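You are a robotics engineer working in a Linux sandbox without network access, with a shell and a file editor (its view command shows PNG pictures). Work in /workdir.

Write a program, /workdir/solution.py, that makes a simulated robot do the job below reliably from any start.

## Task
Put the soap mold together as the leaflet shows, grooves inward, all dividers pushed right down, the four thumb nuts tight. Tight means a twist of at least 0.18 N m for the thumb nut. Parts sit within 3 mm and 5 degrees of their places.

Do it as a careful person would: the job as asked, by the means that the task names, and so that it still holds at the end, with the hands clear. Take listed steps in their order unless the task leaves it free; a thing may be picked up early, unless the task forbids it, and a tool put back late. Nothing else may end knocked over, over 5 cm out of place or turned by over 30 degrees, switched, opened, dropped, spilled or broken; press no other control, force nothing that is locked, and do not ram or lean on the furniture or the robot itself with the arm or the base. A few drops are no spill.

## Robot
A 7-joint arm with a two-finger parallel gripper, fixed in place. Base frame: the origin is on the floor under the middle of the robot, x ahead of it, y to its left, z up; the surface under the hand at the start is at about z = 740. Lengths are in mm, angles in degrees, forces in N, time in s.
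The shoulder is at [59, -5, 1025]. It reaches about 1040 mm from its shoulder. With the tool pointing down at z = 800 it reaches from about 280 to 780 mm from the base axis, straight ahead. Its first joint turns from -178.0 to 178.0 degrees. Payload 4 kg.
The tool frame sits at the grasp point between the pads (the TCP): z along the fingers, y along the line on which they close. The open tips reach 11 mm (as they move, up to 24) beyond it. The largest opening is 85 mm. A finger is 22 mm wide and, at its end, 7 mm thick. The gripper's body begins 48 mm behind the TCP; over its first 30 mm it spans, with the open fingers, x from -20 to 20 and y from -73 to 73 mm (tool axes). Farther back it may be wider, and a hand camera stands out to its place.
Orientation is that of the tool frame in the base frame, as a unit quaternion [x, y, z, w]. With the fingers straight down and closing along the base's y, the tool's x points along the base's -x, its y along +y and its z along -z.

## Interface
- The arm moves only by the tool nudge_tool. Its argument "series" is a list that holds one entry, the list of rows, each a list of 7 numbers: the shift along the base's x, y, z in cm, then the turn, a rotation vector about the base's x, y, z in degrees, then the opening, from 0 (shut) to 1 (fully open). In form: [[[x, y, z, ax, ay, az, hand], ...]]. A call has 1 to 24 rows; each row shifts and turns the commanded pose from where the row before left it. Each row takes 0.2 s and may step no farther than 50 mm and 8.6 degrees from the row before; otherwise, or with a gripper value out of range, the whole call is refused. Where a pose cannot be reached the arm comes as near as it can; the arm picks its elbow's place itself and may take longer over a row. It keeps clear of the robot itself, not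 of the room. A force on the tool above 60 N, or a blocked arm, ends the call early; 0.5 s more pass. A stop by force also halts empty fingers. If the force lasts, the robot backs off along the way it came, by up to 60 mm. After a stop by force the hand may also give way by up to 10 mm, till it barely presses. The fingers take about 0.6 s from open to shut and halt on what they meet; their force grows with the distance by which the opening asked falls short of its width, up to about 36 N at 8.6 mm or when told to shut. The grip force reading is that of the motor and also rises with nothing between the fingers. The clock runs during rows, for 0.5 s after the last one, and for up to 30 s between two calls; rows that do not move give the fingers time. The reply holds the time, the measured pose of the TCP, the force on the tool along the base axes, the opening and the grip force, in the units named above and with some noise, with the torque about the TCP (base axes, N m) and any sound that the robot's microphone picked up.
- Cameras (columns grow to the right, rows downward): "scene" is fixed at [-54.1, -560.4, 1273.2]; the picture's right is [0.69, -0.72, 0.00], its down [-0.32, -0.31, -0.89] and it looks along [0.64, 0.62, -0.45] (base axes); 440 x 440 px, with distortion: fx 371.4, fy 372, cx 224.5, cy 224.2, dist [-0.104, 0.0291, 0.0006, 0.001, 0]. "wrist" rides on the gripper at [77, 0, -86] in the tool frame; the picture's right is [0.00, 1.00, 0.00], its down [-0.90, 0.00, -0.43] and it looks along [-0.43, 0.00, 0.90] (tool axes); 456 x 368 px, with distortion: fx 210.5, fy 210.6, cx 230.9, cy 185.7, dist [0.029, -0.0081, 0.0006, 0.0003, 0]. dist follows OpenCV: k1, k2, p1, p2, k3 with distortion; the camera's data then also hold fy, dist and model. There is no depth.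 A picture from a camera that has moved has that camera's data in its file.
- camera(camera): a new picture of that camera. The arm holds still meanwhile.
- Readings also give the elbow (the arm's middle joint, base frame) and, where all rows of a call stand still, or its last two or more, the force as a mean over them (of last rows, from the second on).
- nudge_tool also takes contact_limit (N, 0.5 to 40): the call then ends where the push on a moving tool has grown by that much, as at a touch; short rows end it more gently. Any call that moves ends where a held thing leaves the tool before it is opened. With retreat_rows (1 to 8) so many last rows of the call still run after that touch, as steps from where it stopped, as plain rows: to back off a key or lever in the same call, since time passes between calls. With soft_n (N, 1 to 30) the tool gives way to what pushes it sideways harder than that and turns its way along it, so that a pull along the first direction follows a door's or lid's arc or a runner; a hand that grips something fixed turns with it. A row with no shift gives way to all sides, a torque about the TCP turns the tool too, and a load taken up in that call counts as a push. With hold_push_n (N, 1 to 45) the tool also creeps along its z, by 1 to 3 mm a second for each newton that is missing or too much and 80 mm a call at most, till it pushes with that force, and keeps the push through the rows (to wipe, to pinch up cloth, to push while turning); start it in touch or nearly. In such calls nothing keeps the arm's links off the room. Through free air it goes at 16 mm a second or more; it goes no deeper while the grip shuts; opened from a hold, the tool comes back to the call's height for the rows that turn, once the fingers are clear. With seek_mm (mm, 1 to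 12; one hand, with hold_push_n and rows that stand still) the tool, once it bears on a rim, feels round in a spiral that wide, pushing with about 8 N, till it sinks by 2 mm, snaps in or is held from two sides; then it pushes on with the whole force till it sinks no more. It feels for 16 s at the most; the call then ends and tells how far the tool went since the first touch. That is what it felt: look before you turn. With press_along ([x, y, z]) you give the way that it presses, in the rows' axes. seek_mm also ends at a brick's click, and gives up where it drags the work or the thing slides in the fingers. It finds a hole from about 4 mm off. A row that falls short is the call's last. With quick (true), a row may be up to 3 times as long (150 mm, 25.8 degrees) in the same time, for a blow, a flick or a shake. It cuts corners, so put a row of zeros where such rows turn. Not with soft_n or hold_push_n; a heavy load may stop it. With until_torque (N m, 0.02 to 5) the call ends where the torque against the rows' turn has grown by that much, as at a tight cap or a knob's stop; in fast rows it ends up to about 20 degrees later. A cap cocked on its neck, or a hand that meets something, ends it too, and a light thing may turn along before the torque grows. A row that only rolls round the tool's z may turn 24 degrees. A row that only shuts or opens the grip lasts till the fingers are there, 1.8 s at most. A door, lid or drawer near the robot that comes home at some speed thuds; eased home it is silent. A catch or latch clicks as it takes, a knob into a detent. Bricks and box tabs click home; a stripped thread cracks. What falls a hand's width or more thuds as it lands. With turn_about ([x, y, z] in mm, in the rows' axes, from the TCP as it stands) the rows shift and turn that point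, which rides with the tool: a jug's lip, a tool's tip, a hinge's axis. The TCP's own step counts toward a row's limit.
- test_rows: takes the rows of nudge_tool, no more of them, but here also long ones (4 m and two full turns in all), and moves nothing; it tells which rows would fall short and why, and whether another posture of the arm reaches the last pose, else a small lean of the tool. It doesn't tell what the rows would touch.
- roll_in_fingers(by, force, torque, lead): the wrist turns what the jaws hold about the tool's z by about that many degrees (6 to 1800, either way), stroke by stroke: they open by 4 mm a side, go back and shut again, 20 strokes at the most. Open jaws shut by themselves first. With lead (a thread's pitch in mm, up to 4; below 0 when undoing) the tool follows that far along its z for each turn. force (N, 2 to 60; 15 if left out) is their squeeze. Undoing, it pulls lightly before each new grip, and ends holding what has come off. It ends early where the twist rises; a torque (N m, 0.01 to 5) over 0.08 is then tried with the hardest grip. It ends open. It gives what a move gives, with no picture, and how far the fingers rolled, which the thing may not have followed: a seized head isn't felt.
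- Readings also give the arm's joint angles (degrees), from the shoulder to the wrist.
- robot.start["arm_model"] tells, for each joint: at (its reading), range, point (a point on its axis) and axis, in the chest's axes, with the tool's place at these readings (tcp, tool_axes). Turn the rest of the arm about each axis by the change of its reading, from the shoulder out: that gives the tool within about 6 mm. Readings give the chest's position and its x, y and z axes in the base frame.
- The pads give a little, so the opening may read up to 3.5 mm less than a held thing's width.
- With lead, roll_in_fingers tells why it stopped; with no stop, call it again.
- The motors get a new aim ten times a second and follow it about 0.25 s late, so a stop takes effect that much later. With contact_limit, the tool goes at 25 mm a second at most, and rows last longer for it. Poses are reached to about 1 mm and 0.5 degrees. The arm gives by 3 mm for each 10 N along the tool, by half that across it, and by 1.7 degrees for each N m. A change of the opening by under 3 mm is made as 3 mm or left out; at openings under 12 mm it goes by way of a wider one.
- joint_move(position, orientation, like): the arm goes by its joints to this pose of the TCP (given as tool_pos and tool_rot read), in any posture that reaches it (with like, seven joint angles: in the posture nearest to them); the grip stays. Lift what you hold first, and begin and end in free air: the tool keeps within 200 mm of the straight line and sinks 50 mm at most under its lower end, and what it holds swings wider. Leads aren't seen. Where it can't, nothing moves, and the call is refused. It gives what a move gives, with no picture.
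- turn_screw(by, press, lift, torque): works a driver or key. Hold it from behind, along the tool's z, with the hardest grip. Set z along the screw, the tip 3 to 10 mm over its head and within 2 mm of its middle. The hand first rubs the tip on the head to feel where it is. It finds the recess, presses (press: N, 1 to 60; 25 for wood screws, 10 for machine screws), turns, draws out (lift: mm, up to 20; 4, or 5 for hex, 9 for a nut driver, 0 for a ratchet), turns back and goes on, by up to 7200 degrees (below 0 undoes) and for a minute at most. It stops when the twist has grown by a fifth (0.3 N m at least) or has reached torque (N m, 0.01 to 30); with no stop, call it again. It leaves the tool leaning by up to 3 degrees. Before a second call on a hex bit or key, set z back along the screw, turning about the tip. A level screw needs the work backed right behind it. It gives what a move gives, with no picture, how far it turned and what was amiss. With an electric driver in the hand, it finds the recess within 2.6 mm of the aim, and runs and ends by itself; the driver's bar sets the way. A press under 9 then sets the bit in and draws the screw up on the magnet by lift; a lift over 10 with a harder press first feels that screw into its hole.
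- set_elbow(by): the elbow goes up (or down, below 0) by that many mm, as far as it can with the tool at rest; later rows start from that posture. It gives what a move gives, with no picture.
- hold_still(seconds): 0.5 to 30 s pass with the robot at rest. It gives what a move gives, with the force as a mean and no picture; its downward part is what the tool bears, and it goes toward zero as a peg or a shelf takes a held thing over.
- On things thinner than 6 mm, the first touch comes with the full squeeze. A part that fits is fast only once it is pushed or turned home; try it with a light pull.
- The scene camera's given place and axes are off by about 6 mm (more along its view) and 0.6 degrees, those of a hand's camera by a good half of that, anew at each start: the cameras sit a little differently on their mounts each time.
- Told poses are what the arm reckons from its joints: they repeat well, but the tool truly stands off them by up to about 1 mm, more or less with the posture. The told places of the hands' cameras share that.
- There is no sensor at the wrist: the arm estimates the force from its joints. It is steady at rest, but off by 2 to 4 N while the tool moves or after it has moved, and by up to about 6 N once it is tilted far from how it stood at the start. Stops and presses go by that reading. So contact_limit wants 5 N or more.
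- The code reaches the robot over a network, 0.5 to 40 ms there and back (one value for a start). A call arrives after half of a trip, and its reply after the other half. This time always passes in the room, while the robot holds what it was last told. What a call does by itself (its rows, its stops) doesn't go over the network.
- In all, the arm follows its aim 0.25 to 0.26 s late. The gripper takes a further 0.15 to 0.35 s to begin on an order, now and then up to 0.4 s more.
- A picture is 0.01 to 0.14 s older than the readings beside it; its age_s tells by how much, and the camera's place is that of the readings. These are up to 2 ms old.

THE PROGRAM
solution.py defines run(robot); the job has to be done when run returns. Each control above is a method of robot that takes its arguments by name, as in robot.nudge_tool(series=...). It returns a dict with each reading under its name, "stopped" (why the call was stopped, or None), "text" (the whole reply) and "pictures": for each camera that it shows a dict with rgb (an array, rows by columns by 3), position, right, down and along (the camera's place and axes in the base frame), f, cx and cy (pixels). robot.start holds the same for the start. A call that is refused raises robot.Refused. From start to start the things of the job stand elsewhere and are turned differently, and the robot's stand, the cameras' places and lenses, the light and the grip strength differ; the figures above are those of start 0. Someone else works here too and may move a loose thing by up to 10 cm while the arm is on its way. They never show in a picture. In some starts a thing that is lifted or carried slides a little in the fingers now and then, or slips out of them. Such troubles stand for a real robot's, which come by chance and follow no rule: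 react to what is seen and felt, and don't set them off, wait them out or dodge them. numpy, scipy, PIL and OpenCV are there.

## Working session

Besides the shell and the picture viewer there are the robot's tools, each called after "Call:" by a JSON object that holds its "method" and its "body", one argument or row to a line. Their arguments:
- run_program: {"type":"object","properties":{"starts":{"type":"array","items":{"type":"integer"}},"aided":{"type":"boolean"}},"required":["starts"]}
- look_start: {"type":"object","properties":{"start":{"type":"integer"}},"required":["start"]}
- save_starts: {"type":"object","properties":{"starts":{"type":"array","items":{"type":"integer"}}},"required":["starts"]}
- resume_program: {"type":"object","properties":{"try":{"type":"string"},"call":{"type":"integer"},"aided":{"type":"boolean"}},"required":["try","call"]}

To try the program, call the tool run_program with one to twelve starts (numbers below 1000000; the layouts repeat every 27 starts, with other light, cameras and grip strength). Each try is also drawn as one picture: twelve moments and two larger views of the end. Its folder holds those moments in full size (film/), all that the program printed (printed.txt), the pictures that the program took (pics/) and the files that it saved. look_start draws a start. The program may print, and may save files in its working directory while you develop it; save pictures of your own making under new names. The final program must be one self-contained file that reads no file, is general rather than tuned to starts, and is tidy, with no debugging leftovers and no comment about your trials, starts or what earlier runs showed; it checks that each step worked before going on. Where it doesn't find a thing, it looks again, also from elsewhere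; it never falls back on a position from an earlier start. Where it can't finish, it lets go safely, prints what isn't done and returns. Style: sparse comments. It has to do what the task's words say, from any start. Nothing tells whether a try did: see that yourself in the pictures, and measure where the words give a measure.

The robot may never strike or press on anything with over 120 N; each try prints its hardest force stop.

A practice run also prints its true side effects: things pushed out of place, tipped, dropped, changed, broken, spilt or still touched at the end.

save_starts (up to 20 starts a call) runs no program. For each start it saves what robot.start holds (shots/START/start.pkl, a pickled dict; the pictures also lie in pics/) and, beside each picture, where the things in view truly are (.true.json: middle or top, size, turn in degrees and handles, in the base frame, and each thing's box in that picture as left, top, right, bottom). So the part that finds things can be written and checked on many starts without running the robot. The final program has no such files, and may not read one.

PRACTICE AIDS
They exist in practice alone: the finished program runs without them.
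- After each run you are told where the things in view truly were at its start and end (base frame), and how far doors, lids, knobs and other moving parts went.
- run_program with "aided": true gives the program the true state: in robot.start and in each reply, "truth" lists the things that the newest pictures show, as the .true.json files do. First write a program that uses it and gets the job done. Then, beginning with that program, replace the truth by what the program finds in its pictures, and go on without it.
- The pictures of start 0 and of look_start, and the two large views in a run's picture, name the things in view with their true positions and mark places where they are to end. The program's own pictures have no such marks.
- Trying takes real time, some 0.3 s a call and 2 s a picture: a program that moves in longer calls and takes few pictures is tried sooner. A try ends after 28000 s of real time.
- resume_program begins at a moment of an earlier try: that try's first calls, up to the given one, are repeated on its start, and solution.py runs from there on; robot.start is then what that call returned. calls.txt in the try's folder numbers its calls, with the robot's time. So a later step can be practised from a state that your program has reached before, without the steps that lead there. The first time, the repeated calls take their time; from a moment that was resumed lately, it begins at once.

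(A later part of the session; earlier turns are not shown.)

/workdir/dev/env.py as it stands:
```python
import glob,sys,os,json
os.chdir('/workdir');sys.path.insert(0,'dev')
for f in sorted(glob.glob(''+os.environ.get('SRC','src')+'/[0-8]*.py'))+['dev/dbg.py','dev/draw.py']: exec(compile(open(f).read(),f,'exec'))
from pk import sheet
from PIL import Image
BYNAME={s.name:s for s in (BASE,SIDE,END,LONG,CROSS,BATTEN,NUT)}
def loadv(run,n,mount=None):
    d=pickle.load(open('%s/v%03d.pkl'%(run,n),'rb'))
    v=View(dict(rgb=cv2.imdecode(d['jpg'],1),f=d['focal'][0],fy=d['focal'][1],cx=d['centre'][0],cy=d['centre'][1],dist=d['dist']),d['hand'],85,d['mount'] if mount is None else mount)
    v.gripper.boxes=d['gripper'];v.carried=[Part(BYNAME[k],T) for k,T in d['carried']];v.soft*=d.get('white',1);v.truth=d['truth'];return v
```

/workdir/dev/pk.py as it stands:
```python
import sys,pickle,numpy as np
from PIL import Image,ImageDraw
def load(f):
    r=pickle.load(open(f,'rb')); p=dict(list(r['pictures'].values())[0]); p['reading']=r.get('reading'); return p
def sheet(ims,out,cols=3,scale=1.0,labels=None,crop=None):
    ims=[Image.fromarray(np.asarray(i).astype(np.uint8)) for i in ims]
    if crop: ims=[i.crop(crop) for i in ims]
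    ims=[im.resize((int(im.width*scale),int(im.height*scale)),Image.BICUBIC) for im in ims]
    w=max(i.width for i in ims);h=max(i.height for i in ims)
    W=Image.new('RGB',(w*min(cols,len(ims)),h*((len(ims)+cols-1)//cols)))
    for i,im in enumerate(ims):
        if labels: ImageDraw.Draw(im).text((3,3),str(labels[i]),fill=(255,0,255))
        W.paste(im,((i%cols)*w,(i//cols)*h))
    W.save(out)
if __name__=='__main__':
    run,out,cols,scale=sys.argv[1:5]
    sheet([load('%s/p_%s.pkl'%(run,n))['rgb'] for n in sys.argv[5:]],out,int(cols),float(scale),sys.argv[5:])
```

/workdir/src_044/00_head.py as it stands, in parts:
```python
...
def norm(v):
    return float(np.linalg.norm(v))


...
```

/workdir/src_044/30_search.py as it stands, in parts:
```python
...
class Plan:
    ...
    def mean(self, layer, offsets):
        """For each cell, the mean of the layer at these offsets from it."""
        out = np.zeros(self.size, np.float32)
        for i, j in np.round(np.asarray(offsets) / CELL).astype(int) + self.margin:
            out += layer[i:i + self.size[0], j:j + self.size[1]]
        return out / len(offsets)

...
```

Call:
{"method": "run_program", "body": {
  "starts": [59,60,61,62,63,64,65,66,67,68,69,70]
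}}

```text
start 59: the program ran to its end; ended at 1954 s after 926 calls; force stops 0; side effects: none; picture: runs/044_start59/film.png
truly, at the start (base frame, mm): mold base middle [600.0, 96.0, 793.0], turned -90.0 degrees; grooved side middle [565.0, 296.0, 771.0], turned 180.0 degrees; mold end middle [565.0, 406.0, 771.0], turned 180.0 degrees; long divider middle [565.0, -104.0, 771.0], turned 0.0 degrees; clamp batten middle [587.0, 569.0, 750.0], turned 80.0 degrees; grooved side middle [642.0, 348.0, 771.0], turned 5.0 degrees; mold end middle [565.0, 451.0, 771.0], turned 0.0 degrees; long divider middle [565.0, -142.0, 771.0], turned 0.0 degrees; clamp batten middle [496.0, -333.0, 754.0], turned -84.0 degrees; cross divider middle [565.0, -180.0, 771.0], turned 0.0 degrees; cross divider middle [565.0, -218.0, 771.0], turned 0.0 degrees; cross divider middle [565.0, -256.0, 771.0], turned 0.0 degrees; thumb nut middle [438.0, 250.0, 756.0], turned -143.0 degrees; thumb nut middle [379.0, 178.0, 747.0], turned -30.0 degrees; thumb nut middle [386.0, 52.0, 752.0], turned -116.0 degrees; thumb nut middle [385.0, 1.0, 750.0], turned 166.0 degrees
truly, at the end (base frame, mm): mold base middle [598.0, 95.0, 793.0], turned -90.0 degrees; grooved side middle [505.0, 95.0, 789.0], turned -90.0 degrees; mold end middle [597.0, 209.0, 789.0], turned 180.0 degrees; long divider middle [624.0, 94.0, 789.0], turned 90.0 degrees; clamp batten middle [597.0, 225.0, 817.0], turned 90.0 degrees; grooved side middle [690.0, 94.0, 789.0], turned 90.0 degrees; mold end middle [596.0, -21.0, 789.0], turned 0.0 degrees; long divider middle [568.0, 94.0, 789.0], turned 90.0 degrees; clamp batten middle [598.0, -33.0, 817.0], turned -90.0 degrees; cross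 divider middle [596.0, 94.0, 789.0], turned 0.0 degrees; cross divider middle [597.0, 150.0, 789.0], turned 0.0 degrees; cross divider middle [596.0, 38.0, 789.0], turned 0.0 degrees; thumb nut middle [506.0, 225.0, 829.0], turned -169.0 degrees; thumb nut middle [690.0, 224.0, 829.0], turned -61.0 degrees; thumb nut middle [505.0, -33.0, 829.0], turned 144.0 degrees; thumb nut middle [689.0, -34.0, 829.0], turned 144.0 degrees
The mold is assembled and its four nuts are tight.

start 60: the program ran to its end; ended at 1935 s after 876 calls; force stops 0; side effects: none; picture: runs/044_start60/film.png
truly, at the start (base frame, mm): mold base middle [659.0, 193.0, 793.0], turned -90.0 degrees; grooved side middle [623.0, 393.0, 771.0], turned -180.0 degrees; mold end middle [623.0, 503.0, 771.0], turned -180.0 degrees; long divider middle [624.0, -7.0, 771.0], turned 0.0 degrees; clamp batten middle [534.0, 643.0, 753.0], turned 115.0 degrees; grooved side middle [623.0, 448.0, 771.0], turned 0.0 degrees; mold end middle [623.0, 548.0, 771.0], turned 0.0 degrees; long divider middle [624.0, -45.0, 771.0], turned 0.0 degrees; clamp batten middle [664.0, -306.0, 750.0], turned 127.0 degrees; cross divider middle [624.0, -83.0, 771.0], turned 0.0 degrees; cross divider middle [624.0, -121.0, 771.0], turned 0.0 degrees; cross divider middle [624.0, -159.0, 771.0], turned 0.0 degrees; thumb nut middle [466.0, 259.0, 756.0], turned 75.0 degrees; thumb nut middle [481.0, 202.0, 756.0], turned -17.0 degrees; thumb nut middle [465.0, 139.0, 756.0], turned -105.0 degrees; thumb nut middle [525.0, 118.0, 756.0], turned 180.0 degrees
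truly, at the end (base frame, mm): mold base middle [588.0, 192.0, 793.0], turned -90.0 degrees; grooved side middle [495.0, 191.0, 789.0], turned -90.0 degrees; mold end middle [586.0, 307.0, 789.0], turned -180.0 degrees; long divider middle [614.0, 191.0, 789.0], turned 90.0 degrees; clamp batten middle [587.0, 322.0, 817.0], turned 90.0 degrees; grooved side middle [681.0, 192.0, 789.0], turned 90.0 degrees; mold end middle [587.0, 76.0, 789.0], turned 0.0 degrees; long divider middle [558.0, 191.0, 789.0], turned 90.0 degrees; clamp batten middle [587.0, 64.0, 817.0], turned 90.0 degrees; cross divider middle [586.0, 191.0, 789.0], turned 0.0 degrees; cross divider middle [586.0, 247.0, 789.0], turned 0.0 degrees; cross divider middle [586.0, 135.0, 789.0], turned 0.0 degrees; thumb nut middle [495.0, 321.0, 829.0], turned 78.0 degrees; thumb nut middle [680.0, 64.0, 829.0], turned -43.0 degrees; thumb nut middle [679.0, 322.0, 829.0], turned -115.0 degrees; thumb nut middle [496.0, 63.0, 829.0], turned 159.0 degrees
The mold is assembled and its four nuts are tight.

start 61: the program ran to its end; ended at 2164 s after 1024 calls; force stops 0; side effects: none; picture: runs/044_start61/film.png
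truly, at the start (base frame, mm): mold base middle [650.0, 196.0, 793.0], turned -90.0 degrees; grooved side middle [615.0, 396.0, 771.0], turned 180.0 degrees; mold end middle [615.0, 506.0, 771.0], turned 180.0 degrees; long divider middle [615.0, -4.0, 771.0], turned 0.0 degrees; clamp batten middle [602.0, 668.0, 751.0], turned 60.0 degrees; grooved side middle [615.0, 451.0, 771.0], turned 0.0 degrees; mold end middle [615.0, 551.0, 771.0], turned 0.0 degrees; long divider middle [615.0, -42.0, 771.0], turned 0.0 degrees; clamp batten middle [710.0, -300.0, 745.0], turned -86.0 degrees; cross divider middle [615.0, -80.0, 771.0], turned 0.0 degrees; cross divider middle [615.0, -118.0, 771.0], turned 0.0 degrees; cross divider middle [615.0, -156.0, 771.0], turned 0.0 degrees; thumb nut middle [435.0, 363.0, 750.0], turned 173.0 degrees; thumb nut middle [490.0, 231.0, 756.0], turned -90.0 degrees; thumb nut middle [516.0, 172.0, 756.0], turned -145.0 degrees; thumb nut middle [506.0, 111.0, 756.0], turned -3.0 degrees
truly, at the end (base frame, mm): mold base middle [583.0, 199.0, 793.0], turned -90.0 degrees; grooved side middle [490.0, 200.0, 789.0], turned -90.0 degrees; mold end middle [581.0, 315.0, 789.0], turned -180.0 degrees; long divider middle [609.0, 201.0, 789.0], turned 90.0 degrees; clamp batten middle [583.0, 328.0, 817.0], turned -90.0 degrees; grooved side middle [676.0, 200.0, 789.0], turned 90.0 degrees; mold end middle [582.0, 85.0, 789.0], turned 0.0 degrees; long divider middle [553.0, 201.0, 789.0], turned 90.0 degrees; clamp batten middle [583.0, 71.0, 817.0], turned -90.0 degrees; cross divider middle [581.0, 201.0, 789.0], turned 0.0 degrees; cross divider middle [581.0, 257.0, 789.0], turned 0.0 degrees; cross divider middle [581.0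, 145.0, 789.0], turned 0.0 degrees; thumb nut middle [491.0, 328.0, 829.0], turned 158.0 degrees; thumb nut middle [675.0, 328.0, 829.0], turned -112.0 degrees; thumb nut middle [675.0, 70.0, 829.0], turned 156.0 degrees; thumb nut middle [491.0, 70.0, 829.0], turned -45.0 degrees
The mold is assembled and its four nuts are tight.

start 62: the program ran to its end; ended at 1788 s after 828 calls; force stops 0; side effects: none; picture: runs/044_start62/film.png
truly, at the start (base frame, mm): mold base middle [650.0, 96.0, 793.0], turned -90.0 degrees; grooved side middle [602.0, 300.0, 771.0], turned -4.0 degrees; mold end middle [615.0, 406.0, 771.0], turned 180.0 degrees; long divider middle [615.0, -104.0, 771.0], turned 0.0 degrees; clamp batten middle [615.0, 546.0, 752.0], turned 101.0 degrees; grooved side middle [615.0, 351.0, 771.0], turned 0.0 degrees; mold end middle [615.0, 451.0, 771.0], turned 0.0 degrees; long divider middle [615.0, -142.0, 771.0], turned 0.0 degrees; clamp batten middle [644.0, -398.0, 751.0], turned 139.0 degrees; cross divider middle [615.0, -180.0, 771.0], turned 0.0 degrees; cross divider middle [615.0, -218.0, 771.0], turned 0.0 degrees; cross divider middle [615.0, -256.0, 771.0], turned 0.0 degrees; thumb nut middle [517.0, 249.0, 756.0], turned 30.0 degrees; thumb nut middle [513.0, 186.0, 756.0], turned -118.0 degrees; thumb nut middle [458.0, 47.0, 756.0], turned -157.0 degrees; thumb nut middle [490.0, -9.0, 756.0], turned -90.0 degrees
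truly, at the end (base frame, mm): mold base middle [626.0, 96.0, 793.0], turned -90.0 degrees; grooved side middle [533.0, 96.0, 789.0], turned -90.0 degrees; mold end middle [625.0, 211.0, 789.0], turned -180.0 degrees; long divider middle [653.0, 96.0, 789.0], turned 90.0 degrees; clamp batten middle [625.0, 226.0, 817.0], turned 90.0 degrees; grooved side middle [719.0, 96.0, 789.0], turned 90.0 degrees; mold end middle [625.0, -20.0, 789.0], turned 0.0 degrees; long divider middle [597.0, 96.0, 789.0], turned 90.0 degrees; clamp batten middle [626.0, -33.0, 817.0], turned 90.0 degrees; cross divider middle [625.0, 96.0, 789.0], turned 0.0 degrees; cross divider middle [625.0, 152.0, 789.0], turned 0.0 degrees; cross divider middle [625.0, 41.0, 789.0], turned 0.0 degrees; thumb nut middle [534.0, 225.0, 829.0], turned 16.0 degrees; thumb nut middle [718.0, 225.0, 829.0], turned -131.0 degrees; thumb nut middle [534.0, -33.0, 829.0], turned 163.0 degrees; thumb nut middle [718.0, -33.0, 829.0], turned -126.0 degrees
The mold is assembled and its four nuts are tight.

start 63: the program ran to its end; ended at 1833 s after 845 calls; force stops 0; side effects: none; picture: runs/044_start63/film.png
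truly, at the start (base frame, mm): mold base middle [550.0, 96.0, 793.0], turned -90.0 degrees; grooved side middle [515.0, 296.0, 771.0], turned 180.0 degrees; mold end middle [515.0, 406.0, 771.0], turned 180.0 degrees; long divider middle [515.0, -104.0, 771.0], turned 0.0 degrees; clamp batten middle [566.0, 513.0, 754.0], turned 77.0 degrees; grooved side middle [515.0, 351.0, 771.0], turned 0.0 degrees; mold end middle [515.0, 451.0, 771.0], turned 0.0 degrees; long divider middle [515.0, -142.0, 771.0], turned 0.0 degrees; clamp batten middle [517.0, -390.0, 750.0], turned -124.0 degrees; cross divider middle [515.0, -180.0, 771.0], turned 0.0 degrees; cross divider middle [515.0, -218.0, 771.0], turned 0.0 degrees; cross divider middle [515.0, -256.0, 771.0], turned 0.0 degrees; thumb nut middle [347.0, 203.0, 756.0], turned 66.0 degrees; thumb nut middle [335.0, 110.0, 750.0], turned 125.0 degrees; thumb nut middle [333.0, 55.0, 750.0], turned 56.0 degrees; thumb nut middle [407.0, 9.0, 756.0], turned -135.0 degrees
truly, at the end (base frame, mm): mold base middle [549.0, 97.0, 793.0], turned -90.0 degrees; grooved side middle [456.0, 97.0, 789.0], turned -90.0 degrees; mold end middle [547.0, 213.0, 789.0], turned -180.0 degrees; long divider middle [575.0, 98.0, 789.0], turned 90.0 degrees; clamp batten middle [548.0, 227.0, 817.0], turned 90.0 degrees; grooved side middle [642.0, 98.0, 789.0], turned 90.0 degrees; mold end middle [548.0, -17.0, 789.0], turned 0.0 degrees; long divider middle [519.0, 97.0, 789.0], turned 90.0 degrees; clamp batten middle [549.0, -33.0, 817.0], turned -90.0 degrees; cross divider middle [547.0, 98.0, 789.0], turned 1.0 degrees; cross divider middle [547.0, 154.0, 789.0], turned 1.0 degrees; cross divider middle [547.0, 42.0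, 789.0], turned 1.0 degrees; thumb nut middle [456.0, 226.0, 829.0], turned 66.0 degrees; thumb nut middle [458.0, -32.0, 829.0], turned 87.0 degrees; thumb nut middle [640.0, 227.0, 829.0], turned 49.0 degrees; thumb nut middle [642.0, -31.0, 829.0], turned -171.0 degrees
truly, parts that move: stock room door lever turns from 0 (shut) to 40 (open) degrees: -0 at the start, -0 to -0 on the way, -0 at the end
The mold is assembled and its four nuts are tight.

start 64: the program ran to its end; ended at 1865 s after 873 calls; force stops 0; side effects: none; picture: runs/044_start64/film.png
truly, at the start (base frame, mm): mold base middle [704.0, 110.0, 793.0], turned -92.0 degrees; grooved side middle [675.0, 311.0, 771.0], turned 178.0 degrees; mold end middle [679.0, 421.0, 771.0], turned 178.0 degrees; long divider middle [663.0, -89.0, 771.0], turned -2.0 degrees; clamp batten middle [677.0, 572.0, 752.0], turned -51.0 degrees; grooved side middle [677.0, 366.0, 771.0], turned -2.0 degrees; mold end middle [680.0, 466.0, 771.0], turned -2.0 degrees; long divider middle [662.0, -127.0, 771.0], turned -2.0 degrees; clamp batten middle [666.0, -379.0, 751.0], turned -135.0 degrees; cross divider middle [661.0, -165.0, 771.0], turned -2.0 degrees; cross divider middle [660.0, -203.0, 771.0], turned -2.0 degrees; cross divider middle [659.0, -241.0, 771.0], turned -2.0 degrees; thumb nut middle [487.0, 224.0, 753.0], turned 92.0 degrees; thumb nut middle [530.0, 136.0, 756.0], turned -54.0 degrees; thumb nut middle [518.0, 61.0, 756.0], turned -98.0 degrees; thumb nut middle [541.0, 10.0, 756.0], turned -92.0 degrees
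truly, at the end (base frame, mm): mold base middle [617.0, 113.0, 793.0], turned -92.0 degrees; grooved side middle [524.0, 117.0, 789.0], turned -92.0 degrees; mold end middle [620.0, 230.0, 789.0], turned 178.0 degrees; long divider middle [644.0, 114.0, 789.0], turned 88.0 degrees; clamp batten middle [620.0, 241.0, 817.0], turned -92.0 degrees; grooved side middle [709.0, 112.0, 789.0], turned 88.0 degrees; mold end middle [613.0, -1.0, 789.0], turned -2.0 degrees; long divider middle [588.0, 115.0, 789.0], turned 88.0 degrees; clamp batten middle [613.0, -15.0, 817.0], turned -92.0 degrees; cross divider middle [616.0, 114.0, 789.0], turned -2.0 degrees; cross divider middle [618.0, 171.0, 789.0], turned -2.0 degrees; cross divider middle [614.0, 59.0, 789.0], turned -1.0 degrees; thumb nut middle [529.0, 245.0, 829.0], turned 56.0 degrees; thumb nut middle [713.0, 240.0, 829.0], turned -79.0 degrees; thumb nut middle [705.0, -18.0, 829.0], turned -144.0 degrees; thumb nut middle [522.0, -13.0, 829.0], turned -136.0 degrees
The mold is assembled and its four nuts are tight.

start 65: the program ran to its end; ended at 2356 s after 1081 calls; force stops 0; side effects: none; picture: runs/044_start65/film.png
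truly, at the start (base frame, mm): mold base middle [711.0, 103.0, 793.0], turned -89.0 degrees; grooved side middle [672.0, 302.0, 771.0], turned -179.0 degrees; mold end middle [670.0, 412.0, 771.0], turned -179.0 degrees; long divider middle [679.0, -98.0, 771.0], turned 1.0 degrees; clamp batten middle [633.0, 517.0, 754.0], turned -91.0 degrees; grooved side middle [671.0, 357.0, 771.0], turned 1.0 degrees; mold end middle [670.0, 457.0, 771.0], turned 1.0 degrees; long divider middle [680.0, -136.0, 771.0], turned 1.0 degrees; clamp batten middle [654.0, -394.0, 751.0], turned -27.0 degrees; cross divider middle [680.0, -174.0, 771.0], turned 1.0 degrees; cross divider middle [681.0, -212.0, 771.0], turned 1.0 degrees; cross divider middle [682.0, -250.0, 771.0], turned 1.0 degrees; thumb nut middle [518.0, 197.0, 756.0], turned 110.0 degrees; thumb nut middle [550.0, 135.0, 756.0], turned -89.0 degrees; thumb nut middle [482.0, 97.0, 747.0], turned 158.0 degrees; thumb nut middle [537.0, 53.0, 756.0], turned -96.0 degrees
truly, at the end (base frame, mm): mold base middle [627.0, 102.0, 793.0], turned -88.0 degrees; grooved side middle [534.0, 100.0, 789.0], turned -88.0 degrees; mold end middle [623.0, 218.0, 789.0], turned -178.0 degrees; long divider middle [654.0, 103.0, 789.0], turned 92.0 degrees; clamp batten middle [622.0, 231.0, 817.0], turned -88.0 degrees; grooved side middle [720.0, 106.0, 789.0], turned 92.0 degrees; mold end middle [630.0, -12.0, 789.0], turned 2.0 degrees; long divider middle [598.0, 102.0, 789.0], turned 92.0 degrees; clamp batten middle [631.0, -28.0, 817.0], turned 92.0 degrees; cross divider middle [626.0, 103.0, 789.0], turned 2.0 degrees; cross divider middle [624.0, 158.0, 789.0], turned 2.0 degrees; cross divider middle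 [628.0, 46.0, 789.0], turned 2.0 degrees; thumb nut middle [531.0, 228.0, 829.0], turned -159.0 degrees; thumb nut middle [715.0, 234.0, 829.0], turned -95.0 degrees; thumb nut middle [539.0, -30.0, 829.0], turned 129.0 degrees; thumb nut middle [723.0, -24.0, 829.0], turned -127.0 degrees
The mold is assembled and its four nuts are tight.

start 66: the program ran to its end; ended at 1810 s after 817 calls; force stops 0; side effects: none; picture: runs/044_start66/film.png
truly, at the start (base frame, mm): mold base middle [558.0, 189.0, 793.0], turned -90.0 degrees; grooved side middle [522.0, 389.0, 771.0], turned -180.0 degrees; mold end middle [522.0, 499.0, 771.0], turned -180.0 degrees; long divider middle [523.0, -11.0, 771.0], turned 0.0 degrees; clamp batten middle [437.0, 640.0, 751.0], turned -93.0 degrees; grooved side middle [522.0, 444.0, 771.0], turned 0.0 degrees; mold end middle [522.0, 544.0, 771.0], turned 0.0 degrees; long divider middle [523.0, -49.0, 771.0], turned 0.0 degrees; clamp batten middle [579.0, -233.0, 754.0], turned 89.0 degrees; cross divider middle [524.0, -87.0, 771.0], turned 0.0 degrees; cross divider middle [524.0, -125.0, 771.0], turned 0.0 degrees; cross divider middle [524.0, -163.0, 771.0], turned 0.0 degrees; thumb nut middle [365.0, 265.0, 756.0], turned -29.0 degrees; thumb nut middle [331.0, 208.0, 747.0], turned -156.0 degrees; thumb nut middle [386.0, 143.0, 756.0], turned 99.0 degrees; thumb nut middle [332.0, 136.0, 747.0], turned -7.0 degrees
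truly, at the end (base frame, mm): mold base middle [556.0, 186.0, 793.0], turned -90.0 degrees; grooved side middle [463.0, 186.0, 789.0], turned -90.0 degrees; mold end middle [556.0, 300.0, 789.0], turned 180.0 degrees; long divider middle [583.0, 185.0, 789.0], turned 90.0 degrees; clamp batten middle [556.0, 316.0, 817.0], turned -90.0 degrees; grooved side middle [649.0, 185.0, 789.0], turned 90.0 degrees; mold end middle [555.0, 70.0, 789.0], turned 0.0 degrees; long divider middle [527.0, 185.0, 789.0], turned 90.0 degrees; clamp batten middle [556.0, 58.0, 817.0], turned 90.0 degrees; cross divider middle [555.0, 185.0, 789.0], turned 0.0 degrees; cross divider middle [555.0, 241.0, 789.0], turned 0.0 degrees; cross divider middle [555.0, 129.0, 789.0], turned 0.0 degrees; thumb nut middle [465.0, 316.0, 829.0], turned -26.0 degrees; thumb nut middle [649.0, 315.0, 829.0], turned -168.0 degrees; thumb nut middle [648.0, 57.0, 829.0], turned 66.0 degrees; thumb nut middle [464.0, 58.0, 829.0], turned -38.0 degrees
The mold is assembled and its four nuts are tight.

start 67: the program ran to its end; ended at 1851 s after 872 calls; force stops 0; side effects: none; picture: runs/044_start67/film.png
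truly, at the start (base frame, mm): mold base middle [622.0, 56.0, 793.0], turned 90.0 degrees; grooved side middle [565.0, 246.0, 771.0], turned 180.0 degrees; mold end middle [565.0, 356.0, 771.0], turned 180.0 degrees; long divider middle [565.0, -154.0, 771.0], turned 0.0 degrees; clamp batten middle [565.0, 458.0, 754.0], turned -90.0 degrees; grooved side middle [565.0, 301.0, 771.0], turned 0.0 degrees; mold end middle [565.0, 401.0, 771.0], turned 0.0 degrees; long divider middle [565.0, -192.0, 771.0], turned 0.0 degrees; clamp batten middle [480.0, -402.0, 753.0], turned 54.0 degrees; cross divider middle [565.0, -230.0, 771.0], turned 0.0 degrees; cross divider middle [565.0, -268.0, 771.0], turned 0.0 degrees; cross divider middle [565.0, -306.0, 771.0], turned 0.0 degrees; thumb nut middle [388.0, 176.0, 752.0], turned 97.0 degrees; thumb nut middle [396.0, 88.0, 756.0], turned 74.0 degrees; thumb nut middle [473.0, 1.0, 756.0], turned 89.0 degrees; thumb nut middle [385.0, -36.0, 749.0], turned -15.0 degrees
truly, at the end (base frame, mm): mold base middle [602.0, 57.0, 793.0], turned 90.0 degrees; grooved side middle [509.0, 56.0, 789.0], turned -90.0 degrees; mold end middle [600.0, 172.0, 789.0], turned -179.0 degrees; long divider middle [630.0, 57.0, 789.0], turned 91.0 degrees; clamp batten middle [602.0, 187.0, 817.0], turned -90.0 degrees; grooved side middle [694.0, 58.0, 789.0], turned 91.0 degrees; mold end middle [604.0, -58.0, 789.0], turned 1.0 degrees; long divider middle [574.0, 57.0, 789.0], turned 91.0 degrees; clamp batten middle [603.0, -73.0, 817.0], turned 90.0 degrees; cross divider middle [602.0, 57.0, 789.0], turned 1.0 degrees; cross divider middle [601.0, 113.0, 789.0], turned 1.0 degrees; cross divider middle [603.0, 2.0, 789.0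], turned 1.0 degrees; thumb nut middle [509.0, 185.0, 829.0], turned 179.0 degrees; thumb nut middle [693.0, 186.0, 829.0], turned 35.0 degrees; thumb nut middle [694.0, -72.0, 829.0], turned 32.0 degrees; thumb nut middle [510.0, -73.0, 829.0], turned -79.0 degrees
The mold is assembled and its four nuts are tight.

start 68: the program ran to its end; ended at 1834 s after 842 calls; force stops 0; side effects: none; picture: runs/044_start68/film.png
truly, at the start (base frame, mm): mold base middle [600.0, 46.0, 793.0], turned -90.0 degrees; grooved side middle [537.0, 512.0, 762.0], turned 3.0 degrees; mold end middle [565.0, 356.0, 771.0], turned 180.0 degrees; long divider middle [565.0, -154.0, 771.0], turned 0.0 degrees; clamp batten middle [565.0, 458.0, 754.0], turned -90.0 degrees; grooved side middle [565.0, 301.0, 771.0], turned 0.0 degrees; mold end middle [565.0, 401.0, 771.0], turned 0.0 degrees; long divider middle [565.0, -192.0, 771.0], turned 0.0 degrees; clamp batten middle [628.0, -446.0, 745.0], turned -101.0 degrees; cross divider middle [565.0, -230.0, 771.0], turned 0.0 degrees; cross divider middle [565.0, -268.0, 771.0], turned 0.0 degrees; cross divider middle [565.0, -306.0, 771.0], turned 0.0 degrees; thumb nut middle [462.0, 248.0, 756.0], turned -157.0 degrees; thumb nut middle [380.0, 116.0, 753.0], turned -80.0 degrees; thumb nut middle [412.0, 35.0, 756.0], turned -82.0 degrees; thumb nut middle [421.0, -49.0, 756.0], turned -160.0 degrees
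truly, at the end (base frame, mm): mold base middle [599.0, 46.0, 793.0], turned -91.0 degrees; grooved side middle [692.0, 44.0, 789.0], turned 89.0 degrees; mold end middle [600.0, 160.0, 789.0], turned 179.0 degrees; long divider middle [625.0, 45.0, 789.0], turned 89.0 degrees; clamp batten middle [600.0, 176.0, 817.0], turned -91.0 degrees; grooved side middle [506.0, 47.0, 789.0], turned -91.0 degrees; mold end middle [596.0, -70.0, 789.0], turned -1.0 degrees; long divider middle [570.0, 46.0, 789.0], turned 89.0 degrees; clamp batten middle [597.0, -82.0, 817.0], turned -91.0 degrees; cross divider middle [598.0, 46.0, 789.0], turned -1.0 degrees; cross divider middle [598.0, 101.0, 789.0], turned -1.0 degrees; cross divider middle [597.0, -10.0, 789.0], turned -1.0 degrees; thumb nut middle [509.0, 177.0, 829.0], turned 177.0 degrees; thumb nut middle [693.0, 174.0, 829.0], turned -14.0 degrees; thumb nut middle [505.0, -81.0, 829.0], turned -141.0 degrees; thumb nut middle [689.0, -84.0, 829.0], turned 146.0 degrees
The mold is assembled and its four nuts are tight.

start 69: the program ran to its end; ended at 1882 s after 871 calls; force stops 0; side effects: none; picture: runs/044_start69/film.png
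truly, at the start (base frame, mm): mold base middle [658.0, 50.0, 793.0], turned -90.0 degrees; grooved side middle [590.0, 252.0, 771.0], turned 7.0 degrees; mold end middle [625.0, 360.0, 771.0], turned 180.0 degrees; long divider middle [621.0, -150.0, 771.0], turned 0.0 degrees; clamp batten middle [592.0, 523.0, 750.0], turned 72.0 degrees; grooved side middle [624.0, 305.0, 771.0], turned 0.0 degrees; mold end middle [625.0, 405.0, 771.0], turned 0.0 degrees; long divider middle [621.0, -188.0, 771.0], turned 0.0 degrees; clamp batten middle [526.0, -358.0, 754.0], turned 99.0 degrees; cross divider middle [621.0, -226.0, 771.0], turned 0.0 degrees; cross divider middle [621.0, -264.0, 771.0], turned 0.0 degrees; cross divider middle [620.0, -302.0, 771.0], turned 0.0 degrees; thumb nut middle [431.0, 135.0, 747.0], turned 150.0 degrees; thumb nut middle [475.0, 80.0, 756.0], turned -168.0 degrees; thumb nut middle [523.0, 21.0, 756.0], turned 169.0 degrees; thumb nut middle [487.0, -41.0, 756.0], turned -31.0 degrees
truly, at the end (base frame, mm): mold base middle [643.0, 52.0, 793.0], turned -90.0 degrees; grooved side middle [550.0, 53.0, 789.0], turned -90.0 degrees; mold end middle [642.0, 168.0, 789.0], turned 180.0 degrees; long divider middle [670.0, 53.0, 789.0], turned 90.0 degrees; clamp batten middle [643.0, 180.0, 817.0], turned 90.0 degrees; grooved side middle [736.0, 52.0, 789.0], turned 90.0 degrees; mold end middle [642.0, -62.0, 789.0], turned 0.0 degrees; long divider middle [614.0, 52.0, 789.0], turned 90.0 degrees; clamp batten middle [642.0, -78.0, 817.0], turned 90.0 degrees; cross divider middle [642.0, 52.0, 789.0], turned 1.0 degrees; cross divider middle [642.0, 108.0, 789.0], turned 1.0 degrees; cross divider middle [642.0, -4.0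, 789.0], turned 0.0 degrees; thumb nut middle [551.0, -77.0, 829.0], turned 95.0 degrees; thumb nut middle [551.0, 181.0, 829.0], turned 168.0 degrees; thumb nut middle [735.0, 180.0, 829.0], turned 133.0 degrees; thumb nut middle [735.0, -78.0, 829.0], turned -84.0 degrees
The mold is assembled and its four nuts are tight.

start 70: the program ran to its end; ended at 1958 s after 910 calls; force stops 0; side effects: none; picture: runs/044_start70/film.png
truly, at the start (base frame, mm): mold base middle [700.0, 96.0, 793.0], turned -90.0 degrees; grooved side middle [665.0, 296.0, 771.0], turned 180.0 degrees; mold end middle [665.0, 406.0, 771.0], turned 180.0 degrees; long divider middle [665.0, -104.0, 771.0], turned 0.0 degrees; clamp batten middle [703.0, 528.0, 754.0], turned 111.0 degrees; grooved side middle [665.0, 351.0, 771.0], turned 0.0 degrees; mold end middle [665.0, 451.0, 771.0], turned 0.0 degrees; long divider middle [665.0, -142.0, 771.0], turned 0.0 degrees; clamp batten middle [721.0, -381.0, 752.0], turned -14.0 degrees; cross divider middle [665.0, -180.0, 771.0], turned 0.0 degrees; cross divider middle [665.0, -218.0, 771.0], turned 0.0 degrees; cross divider middle [665.0, -256.0, 771.0], turned 0.0 degrees; thumb nut middle [570.0, 250.0, 756.0], turned -170.0 degrees; thumb nut middle [567.0, 167.0, 756.0], turned -168.0 degrees; thumb nut middle [553.0, 49.0, 756.0], turned -8.0 degrees; thumb nut middle [485.0, -24.0, 750.0], turned -123.0 degrees
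truly, at the end (base frame, mm): mold base middle [625.0, 97.0, 793.0], turned -89.0 degrees; grooved side middle [532.0, 96.0, 789.0], turned -89.0 degrees; mold end middle [623.0, 212.0, 789.0], turned -180.0 degrees; long divider middle [652.0, 97.0, 789.0], turned 91.0 degrees; clamp batten middle [623.0, 226.0, 817.0], turned 90.0 degrees; grooved side middle [718.0, 97.0, 789.0], turned 91.0 degrees; mold end middle [625.0, -18.0, 789.0], turned 0.0 degrees; long divider middle [596.0, 97.0, 789.0], turned 91.0 degrees; clamp batten middle [626.0, -32.0, 817.0], turned 90.0 degrees; cross divider middle [624.0, 97.0, 789.0], turned 0.0 degrees; cross divider middle [623.0, 152.0, 789.0], turned 0.0 degrees; cross divider middle [624.0, 41.0, 789.0], turned 0.0 degrees; thumb nut middle [716.0, 227.0, 829.0], turned 165.0 degrees; thumb nut middle [532.0, 225.0, 829.0], turned -109.0 degrees; thumb nut middle [534.0, -33.0, 829.0], turned -48.0 degrees; thumb nut middle [718.0, -31.0, 829.0], turned 141.0 degrees
truly, parts that move: stock room door lever turns from 0 (shut) to 40 (open) degrees: -0 at the start, -0 to -0 on the way, -0 at the end
The mold is assembled and its four nuts are tight.
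```

```bash
cd /workdir && md5sum solution.py dev/final_044.py && ls runs/044_start59 | head && head -5 runs/044_start59/calls.txt | cut -c1-300 && for d in runs/044_start*; do echo "$d: $(cat $d/printed.txt | tr '\n' ' ')"; done; cat dev/tidy.py | head -50
```

```text
6a20f2815434d761fb5cfea6b6468f3b  solution.py
6a20f2815434d761fb5cfea6b6468f3b  dev/final_044.py
calls.txt
film
film.png
pics
printed.txt
solution.py
1 8.7 s joint_move
2 8.7 s camera
3 10.8 s nudge_tool
4 10.8 s camera
5 14.5 s nudge_tool
runs/044_start59: The mold is assembled and its four nuts are tight. 
runs/044_start60: The mold is assembled and its four nuts are tight. 
runs/044_start61: The mold is assembled and its four nuts are tight. 
runs/044_start62: The mold is assembled and its four nuts are tight. 
runs/044_start63: The mold is assembled and its four nuts are tight. 
runs/044_start64: The mold is assembled and its four nuts are tight. 
runs/044_start65: The mold is assembled and its four nuts are tight. 
runs/044_start66: The mold is assembled and its four nuts are tight. 
runs/044_start67: The mold is assembled and its four nuts are tight. 
runs/044_start68: The mold is assembled and its four nuts are tight. 
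runs/044_start69: The mold is assembled and its four nuts are tight. 
runs/044_start70: The mold is assembled and its four nuts are tight. 
exec(open('/workdir/dev/env.py').read())
# offline replay of a tidy-build run from its pics (needs shots/START/start.pkl)
class Replay:
    def __init__(s,run):
        s.run='runs/'+run;s.start=pickle.load(open('shots/%s/start.pkl'%run.split('start')[1],'rb'))
        s.job=Job(s);s.told=s.job.arm.mount.copy()
        s.ns=sorted(int(os.path.basename(f).split('_')[0]) for f in glob.glob(s.run+'/pics/*_wrist.json'))[1:]
    def view(s,n,opening=85):
        d=json.load(open('%s/pics/%03d_wrist.json'%(s.run,n)));d['rgb']=np.array(Image.open('%s/pics/%03d_wrist.png'%(s.run,n)).convert('RGB'))
        u,_,vt=np.linalg.svd(np.array([d[k] for k in ('right','down','along')],float).T)
        v=View(d,pose(d['position'],u@vt)@inv(s.told),opening,s.job.arm.mount);v.soft*=s.job.white;return v
    def base(s):
        it=iter(s.ns);j=s.job
        j.look=lambda:s.view(next(it));j.go=lambda *a:None;j.arm.unfold=lambda *a:None
        j.find_base();j.survey()
```

View /workdir/runs/044_start65/film.png

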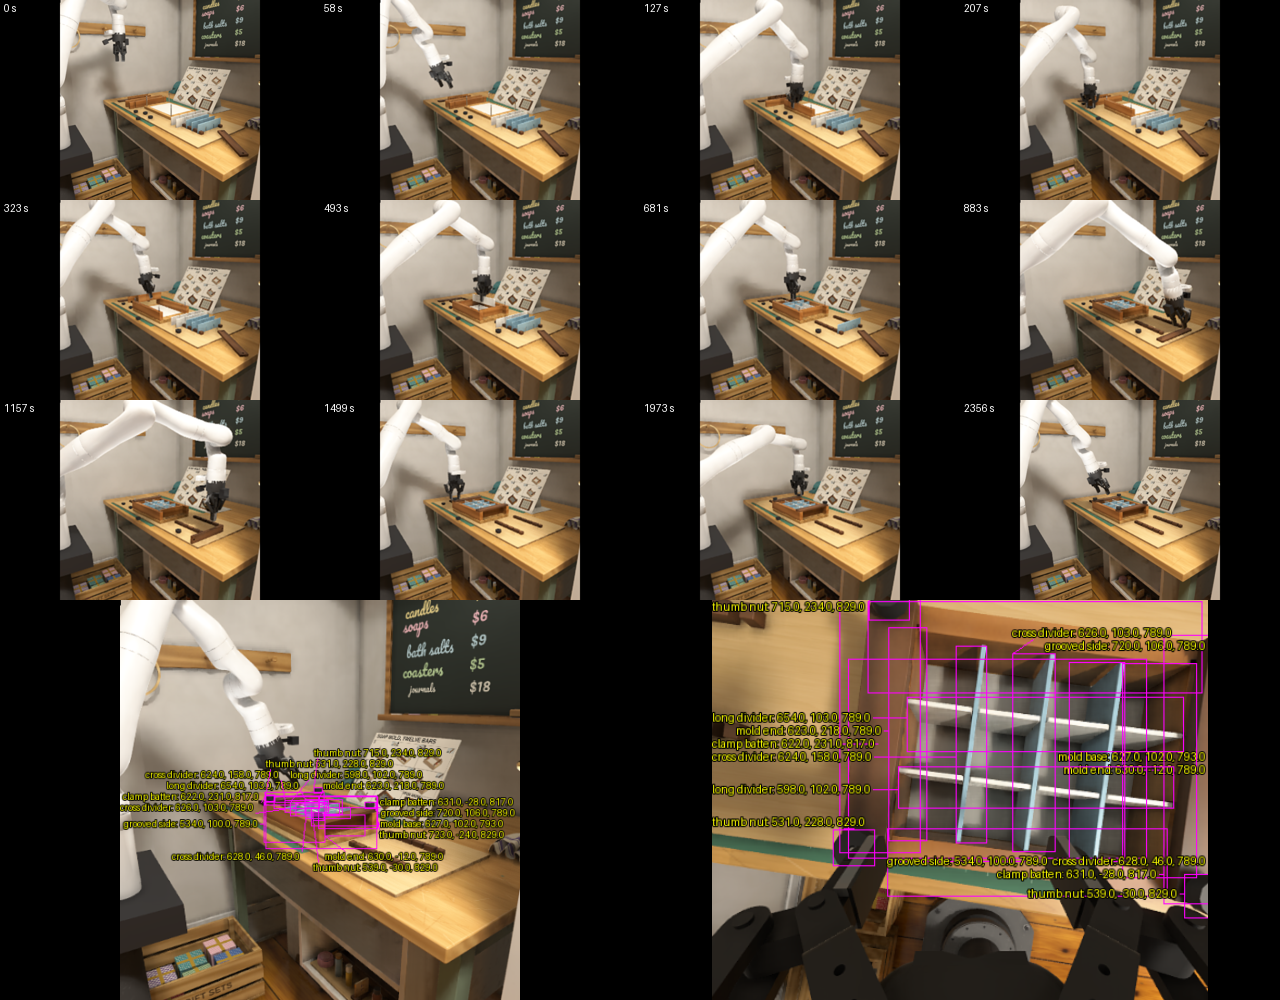

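```bash
cd /workdir && cat runs/044_start*/calls.txt | awk '{$1="";$2="";print}' | sort | uniq -c | sort -rn | head; cat runs/044_start65/pics/100_wrist.json; echo; cat dev/tl.py dev/pv.py; for d in runs/044_start*; do echo $d $(ls $d/pics/*_wrist.png | wc -l); done
```

```text
   9017   s nudge_tool
   1592   s camera
    144   s roll_in_fingers
     12   s joint_move

import sys,json,glob,os,numpy as np
# timeline of a tidy-build run: tl.py run from to (picture numbers); prints pic/call/time
run='/workdir/runs/'+sys.argv[1];a,b=int(sys.argv[2]),int(sys.argv[3])
calls=[l.split() for l in open(run+'/calls.txt') if 'camera' in l]
fs=sorted(glob.glob(run+'/pics/*_wrist.json'),key=lambda f:int(os.path.basename(f).split('_')[0]))[1:]
print(len(calls),len(fs))
for f,c in zip(fs,calls):
    n=int(os.path.basename(f).split('_')[0])
    if a<=n<=b:
        d=json.load(open(f));p=np.array(d['position']);al=np.array(d['along']);hit=p+al*(770-p[2])/al[2]
        print('p%d c%s %ss'%(n,c[0],c[1]),*p.round().astype(int),'->',*hit[:2].round().astype(int),end=' | ')
import sys,cv2
sys.path.insert(0,'/workdir/dev')
from pk import sheet
# pv.py cols scale run n,n,n
r='/workdir/runs/'+sys.argv[3];ns=sys.argv[4].split(',')
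sheet([cv2.imread('%s/pics/%03d_wrist.png'%(r,int(n)))[:,:,::-1].copy() for n in ns],'/workdir/v/a.png',int(sys.argv[1]),float(sys.argv[2]),ns)
runs/044_start59 131
runs/044_start60 129
runs/044_start61 159
runs/044_start62 123
runs/044_start63 129
runs/044_start64 129
runs/044_start65 178
runs/044_start66 116
runs/044_start67 129
runs/044_start68 116
runs/044_start69 123
runs/044_start70 142cat: runs/044_start65/pics/100_wrist.json: No such file or directory
```

```bash
cd /workdir && cat > /tmp/off.py <<'EOF'
import numpy as np
# end positions as told by run 044: base (x,y,yaw), then sides, ends, longs, battens, crosses, nuts
R={59:[(598,95,-90),(505,95),(690,94),(597,209),(596,-21),(624,94),(568,94),(597,225),(598,-33),(596,94),(597,150),(596,38),(506,225),(690,224),(505,-33),(689,-34)],
60:[(588,192,-90),(495,191),(681,192),(586,307),(587,76),(614,191),(558,191),(587,322),(587,64),(586,191),(586,247),(586,135),(495,321),(680,64),(679,322),(496,63)],
61:[(583,199,-90),(490,200),(676,200),(581,315),(582,85),(609,201),(553,201),(583,328),(583,71),(581,201),(581,257),(581,145),(491,328),(675,328),(675,70),(491,70)],
62:[(626,96,-90),(533,96),(719,96),(625,211),(625,-20),(653,96),(597,96),(625,226),(626,-33),(625,96),(625,152),(625,41),(534,225),(718,225),(534,-33),(718,-33)],
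63:[(549,97,-90),(456,97),(642,98),(547,213),(548,-17),(575,98),(519,97),(548,227),(549,-33),(547,98),(547,154),(547,42),(456,226),(458,-32),(640,227),(642,-31)],
64:[(617,113,-92),(524,117),(709,112),(620,230),(613,-1),(644,114),(588,115),(620,241),(613,-15),(616,114),(618,171),(614,59),(529,245),(713,240),(705,-18),(522,-13)],
65:[(627,102,-88),(534,100),(720,106),(623,218),(630,-12),(654,103),(598,102),(622,231),(631,-28),(626,103),(624,158),(628,46),(531,228),(715,234),(539,-30),(723,-24)],
66:[(556,186,-90),(463,186),(649,185),(556,300),(555,70),(583,185),(527,185),(556,316),(556,58),(555,185),(555,241),(555,129),(465,316),(649,315),(648,57),(464,58)],
67:[(602,57,-90),(509,56),(694,58),(600,172),(604,-58),(630,57),(574,57),(602,187),(603,-73),(602,57),(601,113),(603,2),(509,185),(693,186),(694,-72),(510,-73)],
68:[(599,46,-91),(692,44),(506,47),(600,160),(596,-70),(625,45),(570,46),(600,176),(597,-82),(598,46),(598,101),(597,-10),(509,177),(693,174),(505,-81),(689,-84)],
69:[(643,52,-90),(550,53),(736,52),(642,168),(642,-62),(670,53),(614,52),(643,180),(642,-78),(642,52),(642,108),(642,-4),(551,-77),(551,181),(735,180),(735,-78)],
70:[(625,97,-89),(532,96),(718,97),(623,212),(625,-18),(652,97),(596,97),(623,226),(626,-32),(624,97),(623,152),(624,41),(716,227),(532,225),(534,-33),(718,-31)]}
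N=[(0,92),(0,-92),(115,0),(-115,0),(0,28),(0,-28),(129,0),(-129,0),(0,0),(56,0),(-56,0)]
S=np.array([(a*129,b*92) for a in(1,-1) for b in(1,-1)],float)
for k,v in R.items():
    P=np.array(v[1:],float);n=P[-4:];c=(n.sum(0)+v[0][:2])/5
    def loc(p,a): a=np.radians(a);return (p-c)@np.array([[np.cos(a),-np.sin(a)],[np.sin(a),np.cos(a)]])
    a=min(np.arange(v[0][2]-1,v[0][2]+1,.02),key=lambda a:sum(np.linalg.norm(S-q,axis=1).min()**2 for q in loc(n,a)))
    d=[np.linalg.norm(np.vstack([N,S])-q,axis=1).min() for q in loc(P,a)]
    print(k,'yaw %.1f'%a,'max %.1f'%max(d),np.round(d,1))
EOF
python3 /tmp/off.py; sed -n 1,40p src/10_shapes.py
```

```text
59 yaw -90.3 max 2.2 [1.  1.1 1.8 1.8 2.  2.2 1.3 1.2 2.1 1.6 1.9 0.3 0.2 0.2 0. ]
60 yaw -89.7 max 2.3 [1.2 1.6 1.1 1.8 2.2 2.  0.6 1.3 2.1 1.9 2.3 0.  0.3 0.2 0.2]
61 yaw -90.0 max 2.8 [1.4 1.4 2.2 1.4 2.8 2.8 0.  1.  2.8 2.8 2.8 0.  0.  0.  0. ]
62 yaw -90.0 max 1.4 [1.  1.  1.  1.4 1.  1.  1.4 0.  1.  1.  1.4 0.  0.  0.  0. ]
63 yaw -89.6 max 2.5 [1.  1.  1.3 1.9 2.  2.  0.6 1.7 2.1 1.7 2.5 0.3 0.3 0.1 0.1]
64 yaw -91.6 max 2.2 [1.6 1.2 1.7 1.1 1.8 1.5 1.6 0.7 1.3 1.8 2.2 0.1 0.3 0.5 0.5]
65 yaw -88.2 max 1.5 [1.4 1.5 1.1 1.1 1.  1.3 1.  1.1 1.4 1.2 0.8 0.  0.2 0.2 0. ]
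66 yaw -90.3 max 2.2 [1.6 1.2 1.7 1.7 1.9 2.1 1.2 0.6 2.  2.2 1.8 0.2 0.  0.2 0.3]
67 yaw -89.7 max 1.9 [0.6 1.1 1.2 1.9 0.5 0.7 1.7 1.  0.6 0.5 1.8 0.2 0.  0.2 0.3]
68 yaw -90.9 max 2.3 [1.4 1.3 1.6 1.9 2.2 1.3 1.2 0.6 1.1 2.3 1.2 0.2 0.1 0.1 0. ]
69 yaw -90.1 max 1.8 [1.6 1.1 1.8 1.6 1.8 1.1 0.6 1.  1.1 1.2 1.  0.3 0.3 0.5 0.5]
70 yaw -89.5 max 1.8 [1.  1.3 1.  1.  1.  1.  0.9 0.1 1.  1.8 1.5 0.2 0.2 0.2 0.2]

# ---------------------------------------------------------------- shapes
# A part's origin is the middle of its underside; x runs along it and its grooves face +y.

TABLE_Z, BOARD_Z = 740.0, 749.0
BASE_H, WALL_H, BATTEN_H, NUT_H, RAIL_H = 18.0, 45.0, 10.0, 15.0, 14.0
STUD_X, STUD_Y, STUD_TOP = 129.5, 92.0, 88.0
STUD_STEPS = np.array([STUD_TOP, 69.0])
END_X, LONG_Y, CROSS_X = 115.3, 28.0, 56.0
HOLE_R, NUT_R, COLLAR_R, COLLAR_H = 4.0, 13.7, 7.8, 4.2
LINER = (220.4, 164.4)
LINER_SPOTS = np.array([(x, y, BASE_H) for x in (-102, -34, 34, 102) for y in (-75, 0, 75)])
STUDS = [(sx * STUD_X, sy * STUD_Y) for sx in (-1, 1) for sy in (-1, 1)]


class Shape:
    """Points on a part's edges with their directions, and boxes that stand for its bulk."""

    def __init__(self, name, length, width, height):
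        self.name, self.length, self.width, self.height = name, length, width, height
        self.points, self.tangents = np.zeros((0, 3)), np.zeros((0, 3))
        self.boxes, self.barrels, self.notches = np.zeros((0, 2, 3)), [], []

    def add(self, points, tangents):
        self.points = np.vstack([self.points, points])
        self.tangents = np.vstack([self.tangents, tangents])

    def line(self, a, b):
        a, b = np.array(a, float), np.array(b, float)
        size = norm(b - a)
        count = max(2, int(size / 2 if size < 12 else 3 + size / 5))
        margin = min(1.5, 0.35 * size) / size
        self.add(a + np.linspace(margin, 1 - margin, count)[:, None] * (b - a),
                 np.tile((b - a) / size, (count, 1)))

    def loop(self, corners, z):
        for a, b in zip(corners, corners[1:] + corners[:1]):
            self.line((*a, z), (*b, z))

    def circle(self, x, y, z, radius, count):
```

```bash
cd /workdir; cat > dev/drift.py <<'EOF'
import sys,glob,pickle,re,numpy as np
np.set_printoptions(precision=1,suppress=True,linewidth=200)
rows={}
for pre in sys.argv[1:]:
  for d in sorted(glob.glob(f'runs/{pre}_start*')):
    last={};n=None
    for l in open(d+'/log.txt'):
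        m=re.search(r' view (\d+) call',l)
        if m:n=int(m.group(1))
        m=re.search(r'=== seat (\d+)',l)
        if m and n: last.setdefault(int(m.group(1)),n)
    last[15]=n
    out=[]
    for k in (4,5,6,7,8,9,10,11,15):
        if k not in last: out.append((np.nan,np.nan));continue
        tr={}
        for q in (last[k]-1,last[k]):
            for t in pickle.load(open('%s/v%03d.pkl'%(d,q),'rb'))['truth']: tr[t['name'],tuple(np.round(np.array(t['centre'][:2])/15))]=t
        tr=list(tr.values());b=[t for t in tr if t['name']=='mold base'][-1]
        names=('mold end',) if k<6 else ('long divider',)
        P=[t['centre'][:2] for t in tr if t['name'] in names and abs(t['centre'][2]-789)<2]
        o=np.mean(P,0)-b['centre'][:2] if len(P)==2 else (np.nan,np.nan)
        out.append(o)
    rows[d]=np.array(out,float);print(d[5:].ljust(13),' '.join('%4.1f,%4.1f'%tuple(o) for o in rows[d]))
A=np.array(list(rows.values()));print('before seat   ',(4,5,6,7,8,9,10,11,'end'));print('mean x',np.nanmean(A[...,0],0),'y',np.nanmean(A[...,1],0));print('rms',np.sqrt(np.nanmean((A**2).sum(2),0)))
EOF
python3 dev/drift.py 038 042
```

```text
038_start540  -0.5, 0.0  0.0, 0.0  0.0,-1.0 -1.0,-0.5 -1.0, 0.5 -2.0, 1.5 -2.0, 0.5 -2.0, 0.5 -1.0,-0.5
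038_start545   0.5,-0.5  1.5,-1.0  1.5,-1.0  2.0,-1.0  2.0,-0.5  2.0, 1.0  1.0, 0.5  1.0, 0.5  2.0, 0.5
038_start551  -1.0, 1.0 -0.5, 1.0  1.0, 0.0 -1.0, 1.0 -2.0, 0.5 -2.0, 0.5 -2.0, 1.0 -2.0, 1.0 -1.0, 1.5
038_start552  -0.5,-0.5 -0.5,-0.5 -1.0,-2.0 -2.0,-1.5 -2.0,-1.0 -2.0,-1.0 -2.0,-1.0 -2.0,-1.5 -2.0,-2.0
038_start555  -1.5, 0.5  0.0,-0.5  0.0, 0.0 -1.5,-0.5 -1.0,-0.5 -1.0,-1.0 -1.5,-1.0 -1.5,-1.0 -1.0,-1.0
038_start556  -1.5,-1.0 -2.0,-1.0 -0.5, 1.0 -2.0, 0.0 -2.0,-0.5 -1.0, 0.0 -2.0, 0.0 -2.0, 0.0 -1.0, 0.5
038_start560  -1.0, 0.0 -1.5, 1.0  0.0, 0.5 -1.0, 0.5 -2.0, 1.0 -2.0, 1.0 -2.0, 1.5 -2.0, 1.5 -2.0, 1.5
038_start561   0.5, 1.0  0.0, 1.5 -0.5, 1.5 -2.0, 0.5 -2.0, 0.5 -1.0, 1.0 -1.5, 1.0 -2.0, 1.5 -2.0, 1.0
038_start562   0.5, 0.0  0.5, 0.0  0.0,-1.0  0.0, 1.0 -1.0, 0.0 -1.0,-0.5 -2.0,-0.5 -2.0,-0.5 -1.0, 0.0
038_start566  -0.5, 0.0 -0.5, 0.0 -0.5,-0.5 -2.0,-1.0  0.0,-1.0 -2.0, 0.0 -2.0, 0.0 -2.0,-0.5 -1.0, 0.0
042_start51   -0.5, 1.0 -0.5, 1.0  0.0, 1.0  1.0, 1.0  0.0, 0.5  0.0, 0.0  0.0, 0.0  0.0, 0.5 -1.0, 0.5
042_start57   -0.5,-0.5  0.5,-0.5  0.0,-1.0 -1.0,-1.0 -2.0,-0.5 -2.0, 0.0 -1.0, 0.0 -2.0, 0.0 -1.0, 0.0
042_start578   0.5, 0.0  0.5, 0.0  0.5,-0.5  1.0,-1.0  0.0,-1.0  2.0,-1.0  1.0,-1.0  1.0,-1.0  1.0,-1.0
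042_start579   0.0, 0.5  1.0, 1.0  1.5, 1.5  2.0, 0.0  2.0, 0.0  1.0, 0.0  1.0, 0.0  2.0, 0.0  1.0, 0.0
042_start580  -1.0,-1.0 -0.5,-1.0  0.0,-2.0  0.0,-2.0  0.0,-2.0 -1.0,-2.0 -0.5,-2.0 -1.0,-1.5 -1.0,-2.0
042_start581   0.0, 0.5  0.0, 0.5 -0.5,-0.5 -1.0, 1.0  0.0, 0.5  0.0, 1.5  0.0, 0.5  0.0, 0.5  0.0, 1.0
042_start582  -1.0, 0.0 -1.5, 0.5 -1.0,-0.5 -2.0,-0.5 -2.0,-1.0 -2.0, 0.0 -2.0, 0.0 -1.0, 0.0 -1.0, 0.0
042_start583   0.5, 0.0  0.5, 0.5  0.0,-0.5 -1.0,-1.0 -1.0,-1.0 -1.0,-1.0 -2.0,-2.0 -2.0,-2.0 -2.0,-1.5
before seat    (4, 5, 6, 7, 8, 9, 10, 11, 'end')
mean x [-0.4 -0.2  0.  -0.6 -0.8 -0.8 -1.1 -1.1 -0.8] y [ 0.1  0.1 -0.3 -0.3 -0.3  0.  -0.1 -0.1 -0.1]
rms [1.  1.2 1.3 1.7 1.7 1.8 1.8 1.9 1.7]
```

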